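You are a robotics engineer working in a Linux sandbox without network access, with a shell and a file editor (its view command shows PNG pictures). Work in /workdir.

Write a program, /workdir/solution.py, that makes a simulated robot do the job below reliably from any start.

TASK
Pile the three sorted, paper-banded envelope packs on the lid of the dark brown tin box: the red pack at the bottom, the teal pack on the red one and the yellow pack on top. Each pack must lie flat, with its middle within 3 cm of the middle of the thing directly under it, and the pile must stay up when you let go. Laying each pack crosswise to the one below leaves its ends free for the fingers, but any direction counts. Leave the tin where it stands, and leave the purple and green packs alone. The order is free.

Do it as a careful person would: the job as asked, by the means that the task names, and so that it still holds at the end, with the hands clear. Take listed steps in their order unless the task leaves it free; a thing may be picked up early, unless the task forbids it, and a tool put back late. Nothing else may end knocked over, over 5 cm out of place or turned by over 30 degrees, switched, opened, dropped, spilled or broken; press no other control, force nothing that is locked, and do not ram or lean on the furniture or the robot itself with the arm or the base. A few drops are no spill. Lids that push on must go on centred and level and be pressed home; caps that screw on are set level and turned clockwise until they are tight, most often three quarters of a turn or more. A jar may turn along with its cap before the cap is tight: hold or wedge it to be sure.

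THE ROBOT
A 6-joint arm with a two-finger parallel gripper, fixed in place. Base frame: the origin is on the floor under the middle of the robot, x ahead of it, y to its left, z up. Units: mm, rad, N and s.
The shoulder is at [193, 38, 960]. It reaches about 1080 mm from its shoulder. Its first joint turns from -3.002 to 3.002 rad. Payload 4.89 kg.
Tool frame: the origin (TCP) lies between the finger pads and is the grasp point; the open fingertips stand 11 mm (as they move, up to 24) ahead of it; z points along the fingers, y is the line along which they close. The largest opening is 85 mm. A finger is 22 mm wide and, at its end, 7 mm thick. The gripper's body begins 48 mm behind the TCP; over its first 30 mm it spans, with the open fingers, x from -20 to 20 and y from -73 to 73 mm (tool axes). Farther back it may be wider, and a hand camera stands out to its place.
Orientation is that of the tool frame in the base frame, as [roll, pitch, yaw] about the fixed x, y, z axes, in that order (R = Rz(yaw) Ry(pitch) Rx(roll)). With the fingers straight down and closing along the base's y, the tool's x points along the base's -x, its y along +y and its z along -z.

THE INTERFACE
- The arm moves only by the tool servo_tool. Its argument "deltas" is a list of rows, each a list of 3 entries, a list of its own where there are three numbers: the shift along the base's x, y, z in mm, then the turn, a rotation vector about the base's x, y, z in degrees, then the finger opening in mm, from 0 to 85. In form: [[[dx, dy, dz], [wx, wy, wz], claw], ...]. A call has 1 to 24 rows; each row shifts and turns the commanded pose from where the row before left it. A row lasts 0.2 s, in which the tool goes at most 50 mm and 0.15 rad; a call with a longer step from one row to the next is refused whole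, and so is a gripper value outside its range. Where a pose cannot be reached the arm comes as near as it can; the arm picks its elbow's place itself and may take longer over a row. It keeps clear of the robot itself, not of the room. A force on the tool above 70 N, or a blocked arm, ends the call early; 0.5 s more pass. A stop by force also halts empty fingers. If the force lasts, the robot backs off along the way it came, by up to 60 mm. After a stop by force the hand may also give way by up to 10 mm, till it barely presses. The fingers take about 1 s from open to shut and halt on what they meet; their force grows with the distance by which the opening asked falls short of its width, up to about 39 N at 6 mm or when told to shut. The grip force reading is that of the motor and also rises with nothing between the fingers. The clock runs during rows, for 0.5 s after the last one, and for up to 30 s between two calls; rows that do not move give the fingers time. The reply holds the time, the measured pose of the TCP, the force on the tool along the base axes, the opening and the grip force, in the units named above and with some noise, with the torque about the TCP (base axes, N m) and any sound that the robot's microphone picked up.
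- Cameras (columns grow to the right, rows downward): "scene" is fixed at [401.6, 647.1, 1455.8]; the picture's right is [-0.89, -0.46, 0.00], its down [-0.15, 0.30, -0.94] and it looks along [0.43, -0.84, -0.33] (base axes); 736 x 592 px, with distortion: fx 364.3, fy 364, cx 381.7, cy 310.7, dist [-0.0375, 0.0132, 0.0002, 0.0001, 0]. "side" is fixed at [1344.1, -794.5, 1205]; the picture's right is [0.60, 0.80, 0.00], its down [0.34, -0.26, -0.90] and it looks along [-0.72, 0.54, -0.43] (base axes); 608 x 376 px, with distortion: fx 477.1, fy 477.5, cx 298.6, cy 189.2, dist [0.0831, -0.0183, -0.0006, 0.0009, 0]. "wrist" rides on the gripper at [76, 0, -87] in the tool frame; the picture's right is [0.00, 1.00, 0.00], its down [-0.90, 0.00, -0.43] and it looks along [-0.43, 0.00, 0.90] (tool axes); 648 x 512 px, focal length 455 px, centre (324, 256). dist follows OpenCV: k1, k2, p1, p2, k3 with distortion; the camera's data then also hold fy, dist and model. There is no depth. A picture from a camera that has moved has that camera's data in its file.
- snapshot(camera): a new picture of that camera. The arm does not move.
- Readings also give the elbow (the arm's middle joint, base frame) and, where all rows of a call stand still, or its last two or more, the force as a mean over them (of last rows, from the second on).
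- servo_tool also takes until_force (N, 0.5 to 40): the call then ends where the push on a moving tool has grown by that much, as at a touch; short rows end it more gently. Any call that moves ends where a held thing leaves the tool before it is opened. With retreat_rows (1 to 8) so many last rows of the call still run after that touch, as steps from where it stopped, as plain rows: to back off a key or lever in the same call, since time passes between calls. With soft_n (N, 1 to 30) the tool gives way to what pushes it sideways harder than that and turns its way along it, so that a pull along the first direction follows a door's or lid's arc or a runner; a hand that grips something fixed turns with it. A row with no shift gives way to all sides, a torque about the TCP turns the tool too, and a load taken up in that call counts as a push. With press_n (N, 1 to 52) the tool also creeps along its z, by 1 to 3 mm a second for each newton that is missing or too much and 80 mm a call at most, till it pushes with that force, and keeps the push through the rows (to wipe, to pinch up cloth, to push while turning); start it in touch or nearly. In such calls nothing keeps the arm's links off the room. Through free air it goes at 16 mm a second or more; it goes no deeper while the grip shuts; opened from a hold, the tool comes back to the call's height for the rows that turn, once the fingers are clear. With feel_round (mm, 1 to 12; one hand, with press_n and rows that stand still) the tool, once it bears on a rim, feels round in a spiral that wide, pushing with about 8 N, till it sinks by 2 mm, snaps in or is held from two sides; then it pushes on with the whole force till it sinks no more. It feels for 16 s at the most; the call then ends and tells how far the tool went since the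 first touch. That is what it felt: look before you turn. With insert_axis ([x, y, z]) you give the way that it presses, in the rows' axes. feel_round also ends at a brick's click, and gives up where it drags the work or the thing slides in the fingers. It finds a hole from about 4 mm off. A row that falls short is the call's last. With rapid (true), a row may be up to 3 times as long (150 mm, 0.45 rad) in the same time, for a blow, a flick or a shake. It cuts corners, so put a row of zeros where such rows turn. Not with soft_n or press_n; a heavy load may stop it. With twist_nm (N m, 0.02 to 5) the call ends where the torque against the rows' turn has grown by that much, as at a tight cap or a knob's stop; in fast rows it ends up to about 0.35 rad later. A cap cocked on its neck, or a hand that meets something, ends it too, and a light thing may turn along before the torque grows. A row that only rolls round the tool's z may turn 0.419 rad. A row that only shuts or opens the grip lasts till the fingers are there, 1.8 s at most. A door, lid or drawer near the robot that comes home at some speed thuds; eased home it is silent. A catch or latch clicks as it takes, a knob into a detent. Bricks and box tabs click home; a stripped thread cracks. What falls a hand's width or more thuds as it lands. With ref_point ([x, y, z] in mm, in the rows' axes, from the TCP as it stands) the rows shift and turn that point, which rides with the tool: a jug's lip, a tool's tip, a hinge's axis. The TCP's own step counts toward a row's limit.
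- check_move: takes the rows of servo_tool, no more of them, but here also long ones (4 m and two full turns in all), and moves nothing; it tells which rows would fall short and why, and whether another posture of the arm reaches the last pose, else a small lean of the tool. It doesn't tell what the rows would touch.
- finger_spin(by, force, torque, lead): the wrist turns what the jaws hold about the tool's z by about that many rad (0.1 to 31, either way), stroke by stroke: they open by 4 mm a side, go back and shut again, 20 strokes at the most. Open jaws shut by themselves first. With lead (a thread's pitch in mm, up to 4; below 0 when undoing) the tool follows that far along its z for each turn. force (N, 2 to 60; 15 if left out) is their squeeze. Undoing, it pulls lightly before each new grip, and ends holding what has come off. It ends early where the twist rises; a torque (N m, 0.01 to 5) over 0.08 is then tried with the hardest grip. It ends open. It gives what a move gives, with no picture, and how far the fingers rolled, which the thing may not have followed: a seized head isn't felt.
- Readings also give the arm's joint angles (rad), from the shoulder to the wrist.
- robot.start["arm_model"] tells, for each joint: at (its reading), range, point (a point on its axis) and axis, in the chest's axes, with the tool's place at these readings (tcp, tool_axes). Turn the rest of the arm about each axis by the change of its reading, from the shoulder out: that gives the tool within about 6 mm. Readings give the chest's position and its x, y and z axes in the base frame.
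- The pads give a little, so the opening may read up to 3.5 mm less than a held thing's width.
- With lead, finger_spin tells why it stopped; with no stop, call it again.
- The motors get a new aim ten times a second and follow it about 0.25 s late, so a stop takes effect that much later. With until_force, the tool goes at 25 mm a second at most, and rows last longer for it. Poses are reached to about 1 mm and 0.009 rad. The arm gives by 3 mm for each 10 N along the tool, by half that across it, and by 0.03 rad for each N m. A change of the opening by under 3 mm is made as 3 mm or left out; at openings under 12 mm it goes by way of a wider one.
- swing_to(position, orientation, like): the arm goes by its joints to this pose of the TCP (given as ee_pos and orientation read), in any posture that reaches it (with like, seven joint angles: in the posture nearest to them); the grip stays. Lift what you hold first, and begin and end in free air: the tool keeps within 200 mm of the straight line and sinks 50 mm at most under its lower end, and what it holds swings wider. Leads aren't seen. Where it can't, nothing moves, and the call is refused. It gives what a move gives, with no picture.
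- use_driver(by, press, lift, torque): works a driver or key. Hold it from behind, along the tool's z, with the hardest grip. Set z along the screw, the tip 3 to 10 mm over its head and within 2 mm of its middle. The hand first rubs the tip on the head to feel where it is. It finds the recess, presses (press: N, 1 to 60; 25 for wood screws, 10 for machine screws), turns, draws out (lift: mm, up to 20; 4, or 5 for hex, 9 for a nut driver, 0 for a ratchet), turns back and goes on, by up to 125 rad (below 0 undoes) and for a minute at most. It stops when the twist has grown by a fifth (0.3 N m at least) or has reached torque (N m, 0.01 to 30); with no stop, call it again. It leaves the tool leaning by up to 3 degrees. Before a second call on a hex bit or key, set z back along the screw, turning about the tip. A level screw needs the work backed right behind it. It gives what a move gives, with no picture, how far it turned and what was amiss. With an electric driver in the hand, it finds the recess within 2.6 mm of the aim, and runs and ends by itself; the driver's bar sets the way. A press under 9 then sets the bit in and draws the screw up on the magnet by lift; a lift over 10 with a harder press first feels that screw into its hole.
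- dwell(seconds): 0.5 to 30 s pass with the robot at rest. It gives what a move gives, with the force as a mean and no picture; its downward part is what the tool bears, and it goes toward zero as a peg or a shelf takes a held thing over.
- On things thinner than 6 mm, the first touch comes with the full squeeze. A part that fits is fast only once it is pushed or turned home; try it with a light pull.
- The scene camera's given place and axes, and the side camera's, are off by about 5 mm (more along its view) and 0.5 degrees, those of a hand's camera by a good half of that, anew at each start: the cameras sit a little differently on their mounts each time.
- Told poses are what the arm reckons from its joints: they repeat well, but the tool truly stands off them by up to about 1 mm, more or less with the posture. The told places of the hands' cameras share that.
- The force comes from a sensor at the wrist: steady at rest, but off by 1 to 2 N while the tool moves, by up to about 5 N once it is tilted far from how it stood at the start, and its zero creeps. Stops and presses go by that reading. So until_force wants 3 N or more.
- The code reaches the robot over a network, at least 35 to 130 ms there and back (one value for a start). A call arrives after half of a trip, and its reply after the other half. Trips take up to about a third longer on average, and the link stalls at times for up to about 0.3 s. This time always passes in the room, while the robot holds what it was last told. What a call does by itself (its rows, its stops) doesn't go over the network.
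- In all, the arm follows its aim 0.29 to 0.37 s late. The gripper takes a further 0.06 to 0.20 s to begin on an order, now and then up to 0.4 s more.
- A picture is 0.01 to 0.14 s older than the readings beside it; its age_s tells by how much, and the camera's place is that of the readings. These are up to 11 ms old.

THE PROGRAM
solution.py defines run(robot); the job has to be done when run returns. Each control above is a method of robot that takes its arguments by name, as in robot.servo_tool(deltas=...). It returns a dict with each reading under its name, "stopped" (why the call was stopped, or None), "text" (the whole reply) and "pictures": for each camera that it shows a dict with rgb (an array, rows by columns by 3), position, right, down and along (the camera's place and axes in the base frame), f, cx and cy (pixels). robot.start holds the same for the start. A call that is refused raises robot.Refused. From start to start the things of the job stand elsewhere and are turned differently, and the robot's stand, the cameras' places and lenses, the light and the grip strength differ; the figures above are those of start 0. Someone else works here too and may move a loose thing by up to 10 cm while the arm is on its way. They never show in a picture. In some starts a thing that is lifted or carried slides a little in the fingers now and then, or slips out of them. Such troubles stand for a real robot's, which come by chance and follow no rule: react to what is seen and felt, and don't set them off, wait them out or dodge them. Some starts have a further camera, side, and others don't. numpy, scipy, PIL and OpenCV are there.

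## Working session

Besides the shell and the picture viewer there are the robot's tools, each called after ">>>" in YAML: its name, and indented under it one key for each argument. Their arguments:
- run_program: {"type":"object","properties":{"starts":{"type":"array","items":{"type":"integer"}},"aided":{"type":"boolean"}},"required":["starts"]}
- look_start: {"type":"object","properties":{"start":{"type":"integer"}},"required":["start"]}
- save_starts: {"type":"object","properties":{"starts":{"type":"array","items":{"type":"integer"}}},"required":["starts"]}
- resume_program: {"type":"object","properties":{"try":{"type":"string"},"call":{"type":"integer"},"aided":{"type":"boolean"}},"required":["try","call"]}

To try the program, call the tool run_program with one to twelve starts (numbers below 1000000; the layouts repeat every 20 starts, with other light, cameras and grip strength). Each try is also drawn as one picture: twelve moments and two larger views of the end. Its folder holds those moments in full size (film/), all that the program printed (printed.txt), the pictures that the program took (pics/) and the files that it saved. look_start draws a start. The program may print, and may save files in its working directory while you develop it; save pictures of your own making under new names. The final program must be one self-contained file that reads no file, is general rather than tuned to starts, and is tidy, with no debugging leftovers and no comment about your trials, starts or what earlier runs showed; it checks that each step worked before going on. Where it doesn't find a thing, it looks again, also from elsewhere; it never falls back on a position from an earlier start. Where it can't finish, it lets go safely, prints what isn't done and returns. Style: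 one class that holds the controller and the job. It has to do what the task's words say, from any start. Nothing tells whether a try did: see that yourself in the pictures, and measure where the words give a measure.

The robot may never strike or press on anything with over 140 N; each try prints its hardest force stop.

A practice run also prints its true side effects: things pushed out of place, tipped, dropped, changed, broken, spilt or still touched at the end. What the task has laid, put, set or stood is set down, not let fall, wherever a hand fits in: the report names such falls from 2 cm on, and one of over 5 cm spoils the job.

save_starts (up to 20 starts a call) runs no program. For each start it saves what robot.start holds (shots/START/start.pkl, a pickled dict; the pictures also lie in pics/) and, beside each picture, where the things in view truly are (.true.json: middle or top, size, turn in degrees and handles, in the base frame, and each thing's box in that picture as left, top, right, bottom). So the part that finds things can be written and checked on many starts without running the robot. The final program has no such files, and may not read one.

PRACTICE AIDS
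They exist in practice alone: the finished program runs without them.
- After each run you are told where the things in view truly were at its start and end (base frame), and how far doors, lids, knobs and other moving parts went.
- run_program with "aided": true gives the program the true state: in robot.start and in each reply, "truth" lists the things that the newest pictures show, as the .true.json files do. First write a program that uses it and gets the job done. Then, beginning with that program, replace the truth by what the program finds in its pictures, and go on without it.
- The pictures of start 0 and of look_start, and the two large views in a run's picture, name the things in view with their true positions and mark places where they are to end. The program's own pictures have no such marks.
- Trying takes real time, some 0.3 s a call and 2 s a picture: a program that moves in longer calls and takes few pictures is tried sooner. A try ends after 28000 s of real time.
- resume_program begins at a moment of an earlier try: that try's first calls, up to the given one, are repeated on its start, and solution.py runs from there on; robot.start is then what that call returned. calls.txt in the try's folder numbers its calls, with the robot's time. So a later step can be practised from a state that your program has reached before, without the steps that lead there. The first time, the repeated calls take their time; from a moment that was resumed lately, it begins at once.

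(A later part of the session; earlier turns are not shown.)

View /workdir/runs/019_start317/film.png

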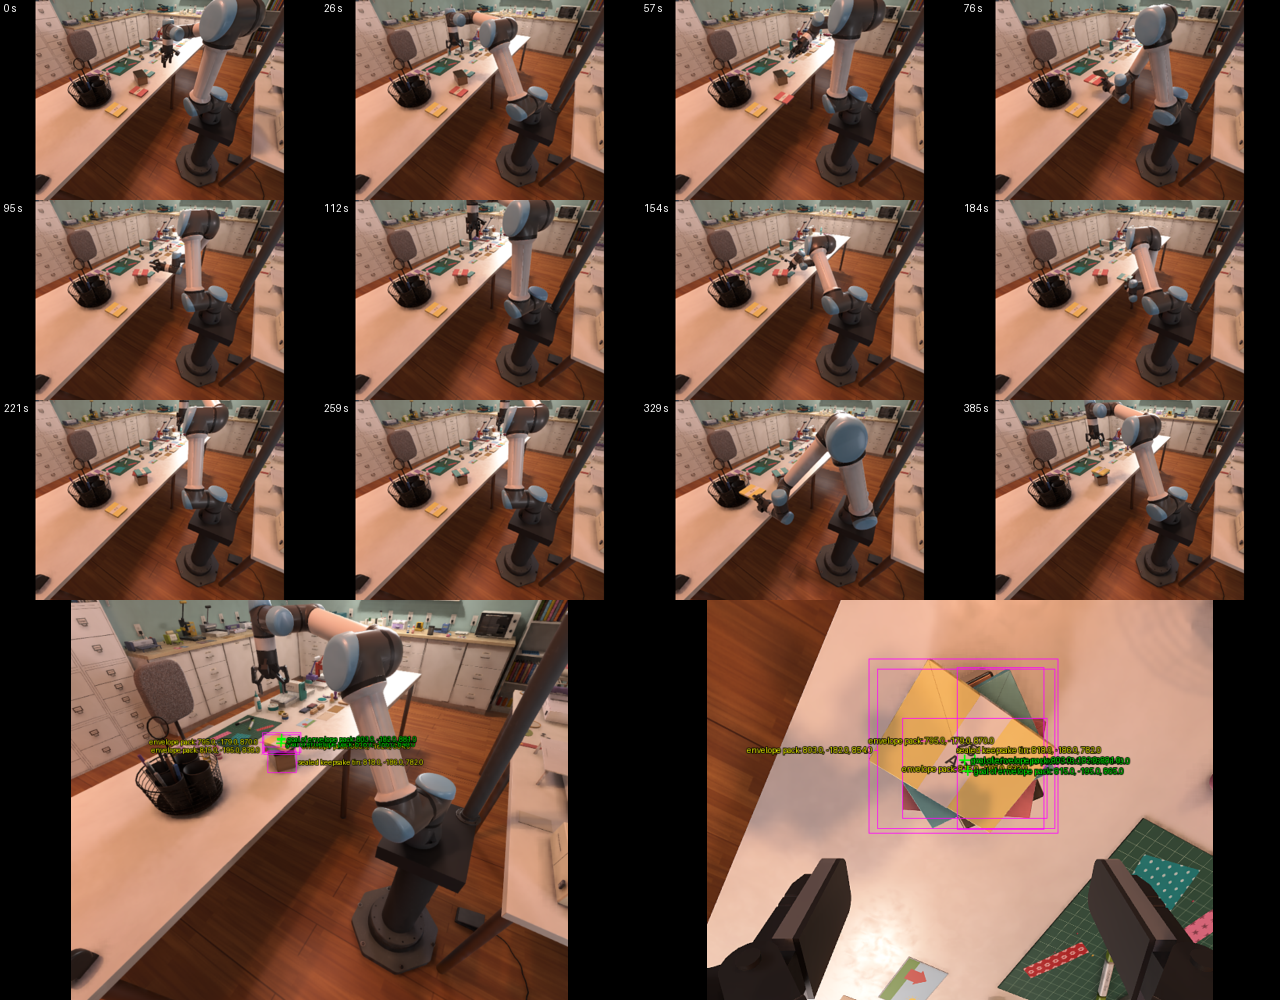

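>>> run_program:
  starts: [400,401,402,403,404,405,406,407,413,422,433,441]
  aided: false

```text
start 400: the program ran to its end; ended at 363 s after 201 calls; force stops 0; side effects: none; picture: runs/020_start400/film.png
truly, at the start (base frame, mm): envelope pack middle [905.0, -206.0, 743.0], turned 0.0 degrees; sealed keepsake tin middle [800.0, -364.0, 782.0], turned -111.0 degrees; envelope pack middle [729.0, -634.0, 743.0], turned 0.0 degrees; envelope pack middle [834.0, 47.0, 743.0], turned 0.0 degrees
truly, at the end (base frame, mm): envelope pack middle [800.0, -363.0, 838.0], turned 14.0 degrees; sealed keepsake tin middle [800.0, -364.0, 782.0], turned -111.0 degrees; envelope pack middle [797.0, -350.0, 854.0], turned -30.0 degrees; envelope pack middle [802.0, -340.0, 870.0], turned -89.0 degrees
truly, parts that move: turning tool caddy basket turns from 0 (shut) to 360 (open) degrees: -0 at the start, -0 to -0 on the way, -0 at the end
Done: the red pack lies 1 mm from the middle of the tin.
Done: the teal pack lies 13 mm from the middle of the red pack.
Done: the yellow pack lies 12 mm from the middle of the teal pack.

start 401: the program ran to its end; ended at 383 s after 197 calls; force stops 0; side effects: none; picture: runs/020_start401/film.png
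truly, at the start (base frame, mm): envelope pack middle [863.0, 87.0, 743.0], turned 0.0 degrees; sealed keepsake tin middle [865.0, -192.0, 782.0], turned -129.0 degrees; envelope pack middle [728.0, -370.0, 743.0], turned 0.0 degrees; envelope pack middle [675.0, 259.0, 743.0], turned 0.0 degrees
truly, at the end (base frame, mm): envelope pack middle [858.0, -189.0, 838.0], turned 25.0 degrees; sealed keepsake tin middle [865.0, -192.0, 782.0], turned -129.0 degrees; envelope pack middle [852.0, -177.0, 854.0], turned -48.0 degrees; envelope pack middle [845.0, -184.0, 870.0], turned 5.0 degrees
truly, parts that move: turning tool caddy basket turns from 0 (shut) to 360 (open) degrees: -0 at the start, -0 to -0 on the way, -0 at the end
Done: the red pack lies 7 mm from the middle of the tin.
Done: the teal pack lies 12 mm from the middle of the red pack.
Done: the yellow pack lies 9 mm from the middle of the teal pack.

start 402: the program ran to its end; ended at 346 s after 198 calls; force stops 0; side effects: none; picture: runs/020_start402/film.png
truly, at the start (base frame, mm): envelope pack middle [833.0, -182.0, 743.0], turned 0.0 degrees; sealed keepsake tin middle [725.0, -379.0, 782.0], turned -19.0 degrees; envelope pack middle [747.0, -601.0, 743.0], turned 0.0 degrees; envelope pack middle [805.0, -11.0, 743.0], turned 0.0 degrees
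truly, at the end (base frame, mm): envelope pack middle [724.0, -385.0, 838.0], turned 27.0 degrees; sealed keepsake tin middle [725.0, -379.0, 782.0], turned -19.0 degrees; envelope pack middle [716.0, -369.0, 854.0], turned 5.0 degrees; envelope pack middle [713.0, -366.0, 870.0], turned -50.0 degrees
truly, parts that move: turning tool caddy basket turns from 0 (shut) to 360 (open) degrees: -0 at the start, -0 to -0 on the way, -0 at the end
Done: the red pack lies 6 mm from the middle of the tin.
Done: the teal pack lies 18 mm from the middle of the red pack.
Done: the yellow pack lies 5 mm from the middle of the teal pack.

start 403: the program ran to its end; ended at 351 s after 199 calls; force stops 0; side effects: none; picture: runs/020_start403/film.png
truly, at the start (base frame, mm): envelope pack middle [680.0, -57.0, 743.0], turned 0.0 degrees; sealed keepsake tin middle [621.0, -253.0, 782.0], turned -90.0 degrees; envelope pack middle [815.0, -336.0, 743.0], turned 0.0 degrees; envelope pack middle [652.0, 190.0, 743.0], turned 0.0 degrees; felt pen middle [885.0, 282.0, 860.0], turned -90.0 degrees; black caddy cup middle [887.0, 197.0, 827.0], turned -90.0 degrees; felt pen middle [894.0, 334.0, 860.0], turned -91.0 degrees; felt pen middle [937.0, 272.0, 860.0], turned -91.0 degrees; black caddy cup middle [916.0, 303.0, 827.0], turned -90.0 degrees
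truly, at the end (base frame, mm): envelope pack middle [618.0, -251.0, 838.0], turned 22.0 degrees; sealed keepsake tin middle [621.0, -253.0, 782.0], turned -90.0 degrees; envelope pack middle [613.0, -238.0, 854.0], turned 0.0 degrees; envelope pack middle [613.0, -226.0, 870.0], turned -55.0 degrees
truly, parts that move: turning tool caddy basket turns from 0 (shut) to 360 (open) degrees: -0 at the start, -0 to -0 on the way, -0 at the end
Done: the red pack lies 4 mm from the middle of the tin.
Done: the teal pack lies 13 mm from the middle of the red pack.
Done: the yellow pack lies 13 mm from the middle of the teal pack.

start 404: the program ran to its end; ended at 371 s after 215 calls; force stops 0; side effects: none; picture: runs/020_start404/film.png
truly, at the start (base frame, mm): envelope pack middle [868.0, -177.0, 743.0], turned 0.0 degrees; sealed keepsake tin middle [811.0, -349.0, 782.0], turned -153.0 degrees; envelope pack middle [787.0, -615.0, 743.0], turned 0.0 degrees; envelope pack middle [672.0, -62.0, 743.0], turned 0.0 degrees
truly, at the end (base frame, mm): envelope pack middle [806.0, -348.0, 838.0], turned -93.0 degrees; sealed keepsake tin middle [811.0, -349.0, 782.0], turned -153.0 degrees; envelope pack middle [798.0, -345.0, 854.0], turned 16.0 degrees; envelope pack middle [794.0, -337.0, 870.0], turned -57.0 degrees
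truly, parts that move: turning tool caddy basket turns from 0 (shut) to 360 (open) degrees: -0 at the start, -0 to -0 on the way, -0 at the end
Done: the red pack lies 5 mm from the middle of the tin.
Done: the teal pack lies 8 mm from the middle of the red pack.
Done: the yellow pack lies 10 mm from the middle of the teal pack.

start 405: the program ran to its end; ended at 360 s after 194 calls; force stops 0; side effects: none; picture: runs/020_start405/film.png
truly, at the start (base frame, mm): envelope pack middle [753.0, -74.0, 743.0], turned 0.0 degrees; sealed keepsake tin middle [886.0, -216.0, 782.0], turned -162.0 degrees; envelope pack middle [651.0, -317.0, 743.0], turned 0.0 degrees; envelope pack middle [737.0, 204.0, 743.0], turned 0.0 degrees
truly, at the end (base frame, mm): envelope pack middle [890.0, -228.0, 838.0], turned 57.0 degrees; sealed keepsake tin middle [886.0, -216.0, 782.0], turned -162.0 degrees; envelope pack middle [875.0, -220.0, 854.0], turned 35.0 degrees; envelope pack middle [868.0, -213.0, 870.0], turned -30.0 degrees
truly, parts that move: turning tool caddy basket turns from 0 (shut) to 360 (open) degrees: -0 at the start, -0 to -0 on the way, -0 at the end
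Done: the red pack lies 13 mm from the middle of the tin.
Done: the teal pack lies 16 mm from the middle of the red pack.
Done: the yellow pack lies 11 mm from the middle of the teal pack.

start 406: the program ran to its end; ended at 363 s after 201 calls; force stops 0; side effects: none; picture: runs/020_start406/film.png
truly, at the start (base frame, mm): envelope pack middle [814.0, -198.0, 743.0], turned 0.0 degrees; sealed keepsake tin middle [898.0, -356.0, 782.0], turned -168.0 degrees; envelope pack middle [850.0, -671.0, 743.0], turned 0.0 degrees; envelope pack middle [661.0, -67.0, 743.0], turned 0.0 degrees
truly, at the end (base frame, mm): envelope pack middle [895.0, -347.0, 838.0], turned -57.0 degrees; sealed keepsake tin middle [898.0, -356.0, 782.0], turned -168.0 degrees; envelope pack middle [886.0, -353.0, 854.0], turned 52.0 degrees; envelope pack middle [878.0, -346.0, 870.0], turned -22.0 degrees
Done: the red pack lies 9 mm from the middle of the tin.
Done: the teal pack lies 11 mm from the middle of the red pack.
Done: the yellow pack lies 11 mm from the middle of the teal pack.

start 407: the program ran to its end; ended at 348 s after 201 calls; force stops 0; side effects: none; picture: runs/020_start407/film.png
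truly, at the start (base frame, mm): envelope pack middle [730.0, 89.0, 743.0], turned 0.0 degrees; sealed keepsake tin middle [829.0, -87.0, 782.0], turned 145.0 degrees; envelope pack middle [848.0, -265.0, 743.0], turned 0.0 degrees; envelope pack middle [747.0, 225.0, 743.0], turned 0.0 degrees; felt pen middle [935.0, 282.0, 860.0], turned -90.0 degrees
truly, at the end (base frame, mm): envelope pack middle [825.0, -93.0, 838.0], turned 30.0 degrees; sealed keepsake tin middle [829.0, -87.0, 782.0], turned 145.0 degrees; envelope pack middle [819.0, -86.0, 854.0], turned -8.0 degrees; envelope pack middle [823.0, -76.0, 870.0], turned -60.0 degrees; black caddy cup middle [937.0, 197.0, 827.0], turned -90.0 degrees
truly, parts that move: turning tool caddy basket turns from 0 (shut) to 360 (open) degrees: -0 at the start, -0 to -0 on the way, -0 at the end
Done: the red pack lies 8 mm from the middle of the tin.
Done: the teal pack lies 9 mm from the middle of the red pack.
Done: the yellow pack lies 11 mm from the middle of the teal pack.

start 413: the program ran to its end; ended at 354 s after 204 calls; force stops 0; side effects: none; picture: runs/020_start413/film.png
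truly, at the start (base frame, mm): envelope pack middle [813.0, -266.0, 743.0], turned 0.0 degrees; sealed keepsake tin middle [713.0, -451.0, 782.0], turned 159.0 degrees; envelope pack middle [673.0, -679.0, 743.0], turned 0.0 degrees; envelope pack middle [709.0, -81.0, 743.0], turned 0.0 degrees
truly, at the end (base frame, mm): envelope pack middle [694.0, -441.0, 838.0], turned 20.0 degrees; sealed keepsake tin middle [713.0, -451.0, 782.0], turned 159.0 degrees; envelope pack middle [693.0, -427.0, 854.0], turned -5.0 degrees; envelope pack middle [694.0, -416.0, 870.0], turned -54.0 degrees
truly, parts that move: turning tool caddy basket turns from 0 (shut) to 360 (open) degrees: -0 at the start, -0 to -0 on the way, -0 at the end
Done: the red pack lies 22 mm from the middle of the tin.
Done: the teal pack lies 13 mm from the middle of the red pack.
Done: the yellow pack lies 13 mm from the middle of the teal pack.

start 422: the program ran to its end; ended at 339 s after 196 calls; force stops 0; side effects: none; picture: runs/020_start422/film.png
truly, at the start (base frame, mm): envelope pack middle [833.0, -182.0, 743.0], turned 0.0 degrees; sealed keepsake tin middle [725.0, -379.0, 782.0], turned -19.0 degrees; envelope pack middle [747.0, -601.0, 743.0], turned 0.0 degrees; envelope pack middle [805.0, -11.0, 743.0], turned 0.0 degrees
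truly, at the end (base frame, mm): envelope pack middle [723.0, -383.0, 838.0], turned 28.0 degrees; sealed keepsake tin middle [725.0, -379.0, 782.0], turned -19.0 degrees; envelope pack middle [717.0, -370.0, 854.0], turned 2.0 degrees; envelope pack middle [717.0, -361.0, 870.0], turned -47.0 degrees
truly, parts that move: turning tool caddy basket turns from 0 (shut) to 360 (open) degrees: -0 at the start, -0 to -0 on the way, -0 at the end
Done: the red pack lies 5 mm from the middle of the tin.
Done: the teal pack lies 13 mm from the middle of the red pack.
Done: the yellow pack lies 11 mm from the middle of the teal pack.

start 433: the program ran to its end; ended at 392 s after 228 calls; force stops 0; side effects: none; picture: runs/020_start433/film.png
truly, at the start (base frame, mm): envelope pack middle [813.0, -266.0, 743.0], turned 0.0 degrees; sealed keepsake tin middle [713.0, -451.0, 782.0], turned 159.0 degrees; envelope pack middle [673.0, -679.0, 743.0], turned 0.0 degrees; envelope pack middle [709.0, -81.0, 743.0], turned 0.0 degrees
truly, at the end (base frame, mm): envelope pack middle [712.0, -434.0, 838.0], turned 21.0 degrees; sealed keepsake tin middle [713.0, -451.0, 782.0], turned 159.0 degrees; envelope pack middle [707.0, -422.0, 854.0], turned -7.0 degrees; envelope pack middle [710.0, -413.0, 870.0], turned -47.0 degrees
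truly, parts that move: turning tool caddy basket turns from 0 (shut) to 360 (open) degrees: -0 at the start, -0 to -0 on the way, -0 at the end
Done: the red pack lies 17 mm from the middle of the tin.
Done: the teal pack lies 11 mm from the middle of the red pack.
Done: the yellow pack lies 11 mm from the middle of the teal pack.

start 441: the program ran to its end; ended at 361 s after 198 calls; force stops 0; side effects: none; picture: runs/020_start441/film.png
truly, at the start (base frame, mm): envelope pack middle [863.0, 87.0, 743.0], turned 0.0 degrees; sealed keepsake tin middle [865.0, -192.0, 782.0], turned -129.0 degrees; envelope pack middle [728.0, -370.0, 743.0], turned 0.0 degrees; envelope pack middle [675.0, 259.0, 743.0], turned 0.0 degrees
truly, at the end (base frame, mm): envelope pack middle [859.0, -190.0, 838.0], turned 24.0 degrees; sealed keepsake tin middle [865.0, -192.0, 782.0], turned -129.0 degrees; envelope pack middle [853.0, -179.0, 854.0], turned -47.0 degrees; envelope pack middle [845.0, -187.0, 870.0], turned 5.0 degrees
truly, parts that move: turning tool caddy basket turns from 0 (shut) to 360 (open) degrees: -0 at the start, -0 to -0 on the way, -0 at the end
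Done: the red pack lies 6 mm from the middle of the tin.
Done: the teal pack lies 12 mm from the middle of the red pack.
Done: the yellow pack lies 10 mm from the middle of the teal pack.
```

```bash
cd /workdir && cmp solution.py base_019.py && echo "solution.py unchanged"; grep -H "Looking again" runs/019_*/printed.txt runs/020_*/printed.txt; python3 - <<'EOF'
import numpy as np
E={400:[(800,-364),(800,-363),(797,-350),(802,-340)],401:[(865,-192),(858,-189),(852,-177),(845,-184)],
402:[(725,-379),(724,-385),(716,-369),(713,-366)],403:[(621,-253),(618,-251),(613,-238),(613,-226)],
404:[(811,-349),(806,-348),(798,-345),(794,-337)],405:[(886,-216),(890,-228),(875,-220),(868,-213)],
406:[(898,-356),(895,-347),(886,-353),(878,-346)],407:[(829,-87),(825,-93),(819,-86),(823,-76)],
413:[(713,-451),(694,-441),(693,-427),(694,-416)],422:[(725,-379),(723,-383),(717,-370),(717,-361)],
433:[(713,-451),(712,-434),(707,-422),(710,-413)],441:[(865,-192),(859,-190),(853,-179),(845,-187)]}
for s,p in E.items(): print(s,np.linalg.norm(np.diff(np.array(p,float),axis=0),axis=1).round(1))
EOF
head -12 runs/020_start433/calls.txt | cut -c1-200; for r in runs/019_* runs/020_*; do echo -n "$(basename $r):$(ls $r/pics | grep -c 'wrist.png') "; done; echo; grep -il -E "thud|left the tool|slip" runs/019_*/calls.txt runs/020_*/calls.txt
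```

```text
solution.py unchanged
400 [ 1.  13.3 11.2]
401 [ 7.6 13.4  9.9]
402 [ 6.1 17.9  4.2]
403 [ 3.6 13.9 12. ]
404 [5.1 8.5 8.9]
405 [12.6 17.   9.9]
406 [ 9.5 10.8 10.6]
407 [ 7.2  9.2 10.8]
413 [21.5 14.  11. ]
422 [ 4.5 14.3  9. ]
433 [17.  13.   9.5]
441 [ 6.3 12.5 11.3]
1 1.9 s servo_tool
2 2.9 s servo_tool
3 3.0 s snapshot
4 5.3 s servo_tool
5 6.4 s servo_tool
6 6.5 s snapshot
7 9.3 s servo_tool
8 10.2 s servo_tool
9 10.4 s snapshot
10 13.2 s servo_tool
11 14.1 s servo_tool
12 14.2 s snapshot
019_start308:40 019_start309:40 019_start310:40 019_start311:40 019_start312:40 019_start313:46 019_start314:42 019_start315:40 019_start316:42 019_start317:48 019_start318:40 019_start319:40 020_start400:41 020_start401:40 020_start402:40 020_start403:41 020_start404:42 020_start405:39 020_start406:41 020_start407:41 020_start413:42 020_start422:40 020_start433:47 020_start441:40 
```

View /workdir/runs/020_start433/film.png

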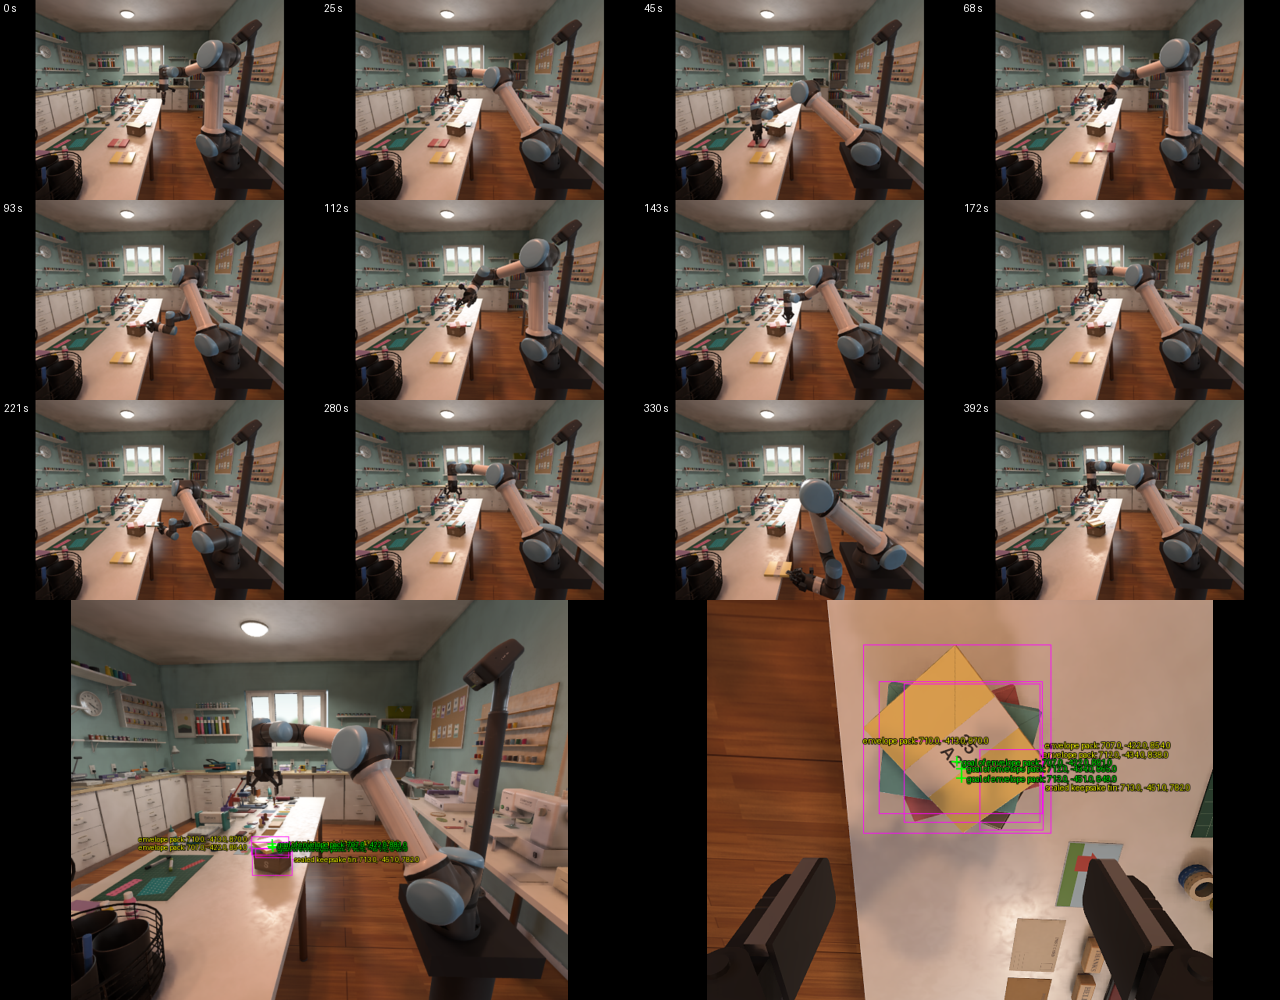

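```bash
cd /workdir && timeout 550 python3 t8.py "[13,17,2]" 2>&1 | cut -c1-220; for r in 019_start313 019_start317 020_start433 020_start413; do echo "$r: $(awk '{printf "%s", ($4=="snapshot")?"S":($4=="swing_to"?"W":".")}' runs/$r/calls.txt)"; done; cat off.py | head -60
```

```text
LAYOUT 13 tin [ 713. -451.] 159
   red [ 813. -266.] [ 733. -266.] [ 624. -216.] tilt 0 | pinch h -38 tip [-52.  35.] cost 26.4 | lay h -20 rel yaw 38 off 22.0 gap 8.9 t 1.7
   teal [ 673. -679.] [ 673. -679.] [ 624. -679.] tilt 15 | pinch h -60 tip [-52.  35.] cost 21.2 | lay h -70 rel yaw -28 off 10.4 gap 7.5 t 3.2
   yellow [709. -81.] [709. -81.] [624. -56.] tilt 0 | pinch h -22 tip [-52.  35.] cost 11.3 | lay h -75 rel yaw -42 off 8.6 gap 9.8 t 6.4
LAYOUT 17 tin [ 818. -186.] -32
   red [724. -29.] [724. -29.] [624.  21.] tilt 0 | pinch h -22 tip [-49. -31.] cost 7.1 | lay h 5 rel yaw 60 off 10.0 gap 9.9 t 1.3
   teal [ 855. -350.] [ 695. -390.] [ 624. -400.] tilt 15 | pinch h -53 tip [-52.  35.] cost 29.9 | lay h -55 rel yaw -30 off 10.1 gap 4.7 t 11.1
   yellow [733. 251.] [733. 251.] [624. 251.] tilt 0 | pinch h 7 tip [-52.  34.] cost 11.8 | lay h -50 rel yaw -55 off 9.5 gap 10.0 t 7.8
LAYOUT 2 tin [ 725. -379.] -19
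   red [ 833. -182.] [ 833. -182.] [ 624. -157.] tilt 0 | pinch h -38 tip [-52. -34.] cost 10.5 | lay h -10 rel yaw 47 off 8.4 gap 9.0 t 1.9
   teal [ 747. -601.] [ 747. -601.] [ 624. -601.] tilt 15 | pinch h -53 tip [-52.  35.] cost 22.5 | lay h -50 rel yaw -25 off 13.6 gap 3.8 t 4.5
   yellow [805. -11.] [805. -11.] [624. -11.] tilt 0 | pinch h -22 tip [-49.  31.] cost 8.0 | lay h -70 rel yaw -50 off 10.5 gap 9.6 t 0.9
019_start313: ..S..S..S..S..S..S.......S......S..S..W......S......S........W..S..S..S..S..S..S........S..S..S..S..S..S......S....S..S..W.....S......S........W..S..S..S..S..S..S......S....S..S..W.....S......S........W..S..S..S..S..S..S
019_start317: ..S..S..S..S..S..S......S...S..S..S..W.....S......S........W..S..S..S..S..S..S......S...S.....S..S..W.....S......S........W..S..S..S..S..S..S........S..S..S..S..S..S......S....S..S..W.....S......S........W..S..S..S..S..S..S
020_start433: ..S..S..S..S..S..S.........S....S....S..S..W.....S......S........W..S..S..S..S..S..S........S..S..S..S..S..S......S....S..S..W.......S......S........W..S..S..S..S..S..S.......S.....S..S..W.....S......S........W..S..S..S..S..S..S
020_start413: ..S..S..S..S..S..S.......S....S...S..S..W.....S......S........W..S..S..S..S..S..S......S....S..S..W.....S......S....S........W..S..S..S..S..S..S......S.....S..S...W.....S......S........W..S..S..S..S..S..S
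import util,numpy as np,cv2,time,types
from util import loadpic,pics,truth,load
from scipy.spatial.transform import Rotation
def make(start,parts=('head','motion','vision')):
    ns={}; exec(compile(''.join(open(f'/workdir/src/{p}.py').read() for p in parts),'sol','exec'),ns)
    class Rb:
        def snapshot(self,camera): return {'pictures':{'wrist':self.pic}}
    r=Rb(); r.start=load(start%20); return ns['PackPiler'](r)
CAM=np.array([[0,1,0],[-0.9029,0,-0.4298],[-0.4298,0,0.9029]])
def view(b,f,g=85.):
    p=loadpic(f); A=np.array([p['right'],p['down'],p['along']]); R=A.T@CAM
    b.pose=(p['position']-R@b.LENS,R); b.reply={'grip_width':g}; b.robot.pic=p
    b.rest=lambda *a:True; v=b.snap(); v.rgb=p['rgb']; return v
def draw(b,v,n,p,crop=True,reach=3.):
    m=cv2.resize(np.ascontiguousarray((255*(v.rgb/255.)**.7).astype('u1')),None,fx=2,fy=2,interpolation=cv2.INTER_CUBIC)
    t=b.trace(n,p,v,reach)
    if t is None: return cv2.resize(m,(520,520))
    P=b.project(v,b.placed(t.points,p))[0]
    for a,c,f in zip(P,t.pixels,t.found):
        cv2.circle(m,tuple((2*a+.5).round().astype(int)),2,(0,255,0) if f else (255,0,0),-1)
        if f: cv2.circle(m,tuple((2*c+.5).round().astype(int)),1,(255,0,255),-1)
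    if not crop: return m
    c=(P.min(0)+P.max(0)).astype(int); h=int(np.ptp(P,axis=0).max())+40
    return cv2.resize(cv2.getRectSubPix(m,(2*h,2*h),tuple(map(float,c))),(520,520),interpolation=cv2.INTER_AREA)
def show(ims,c=3):
    while len(ims)%c: ims.append(ims[0]*0)
    cv2.imwrite('/workdir/v/a.png',np.vstack([np.hstack(ims[k:k+c]) for k in range(0,len(ims),c)])[...,::-1])
def ready(s,parts=('head','motion','vision')):
    b=make(s,parts); fs=pics(f'runs/009_start{s}'); V=[view(b,f) for f in fs[:5]]; b.balance(V); b.find_edge(V)
    b.things=truth(s); b.calibrate(V); return b,fs,V
import pickle
ALL=('head','motion','vision','look','plan','job')
def state(f,s=0):
    b=make(s,ALL); st=pickle.load(open(f,'rb')); b.__dict__.update(st); return b
def shot(run,k):
    """solution state at the k-th picture of a dev run, and that picture as a view"""
    b=state(f'runs/{run}/pic_{k:03d}.pkl'); f=pics(f'runs/{run}')[k-1]; pose=b.pose
    b.reply={'grip_width':b.__dict__.pop('grip')}; p=loadpic(f); b.robot.pic=p; b.rest=lambda *a:True; v=b.snap(); v.rgb=p['rgb']
    T=b.truth; b.T=None if not T else {n:np.array([*t['centre'][:2],t['centre'][2]-t['size'][2]/2,np.radians(t['yaw'])]) for n,t in zip(util.NAMES,T)}
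    return b,v
```

```bash
cd /workdir && python3 - <<'EOF'
import glob,re
for r in sorted(glob.glob('runs/019_*')+glob.glob('runs/020_*')):
    s=''.join({'snapshot':'S','swing_to':'W'}.get(l.split()[3],'.') for l in open(r+'/calls.txt') if l.strip())
    parts=s.split('W')
    carries=[p.count('S') for p in parts[1::2]]
    surveys=len(re.findall(r'(?:\.\.S){5,}',s))
    if carries!=[2,2,2] or surveys!=4: print(r,'pictures per carry',carries,'surveys',surveys)
EOF
cmp solution.py runs/020_start441/solution.py && echo "final file = tested file"; grep -c "^class " solution.py; grep -n -E "^(import|from|def) " solution.py; grep -n "print(" solution.py
```

```text
runs/019_start312 pictures per carry [2, 2, 3] surveys 4
runs/019_start313 pictures per carry [2, 2, 2] surveys 5
runs/019_start317 pictures per carry [2, 2, 2] surveys 5
runs/020_start404 pictures per carry [3, 2, 2] surveys 4
runs/020_start413 pictures per carry [2, 3, 2] surveys 4
runs/020_start433 pictures per carry [2, 2, 2] surveys 5
final file = tested file
1
9:import contextlib
10:import itertools
11:from types import SimpleNamespace
13:import cv2
14:import numpy as np
15:from numpy.lib.stride_tricks import sliding_window_view
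16:from scipy.optimize import least_squares
17:from scipy.spatial.transform import Rotation
1157:def run(robot):
1137:                print(f"Not done: {self.called(name)} is not on {self.called(support)}.")
1140:                print(f"{'Done' if offset < self.ALLOWED else 'Not done'}: {self.called(name)} lies "
1151:                print(f"Looking again: {trouble}.")
```

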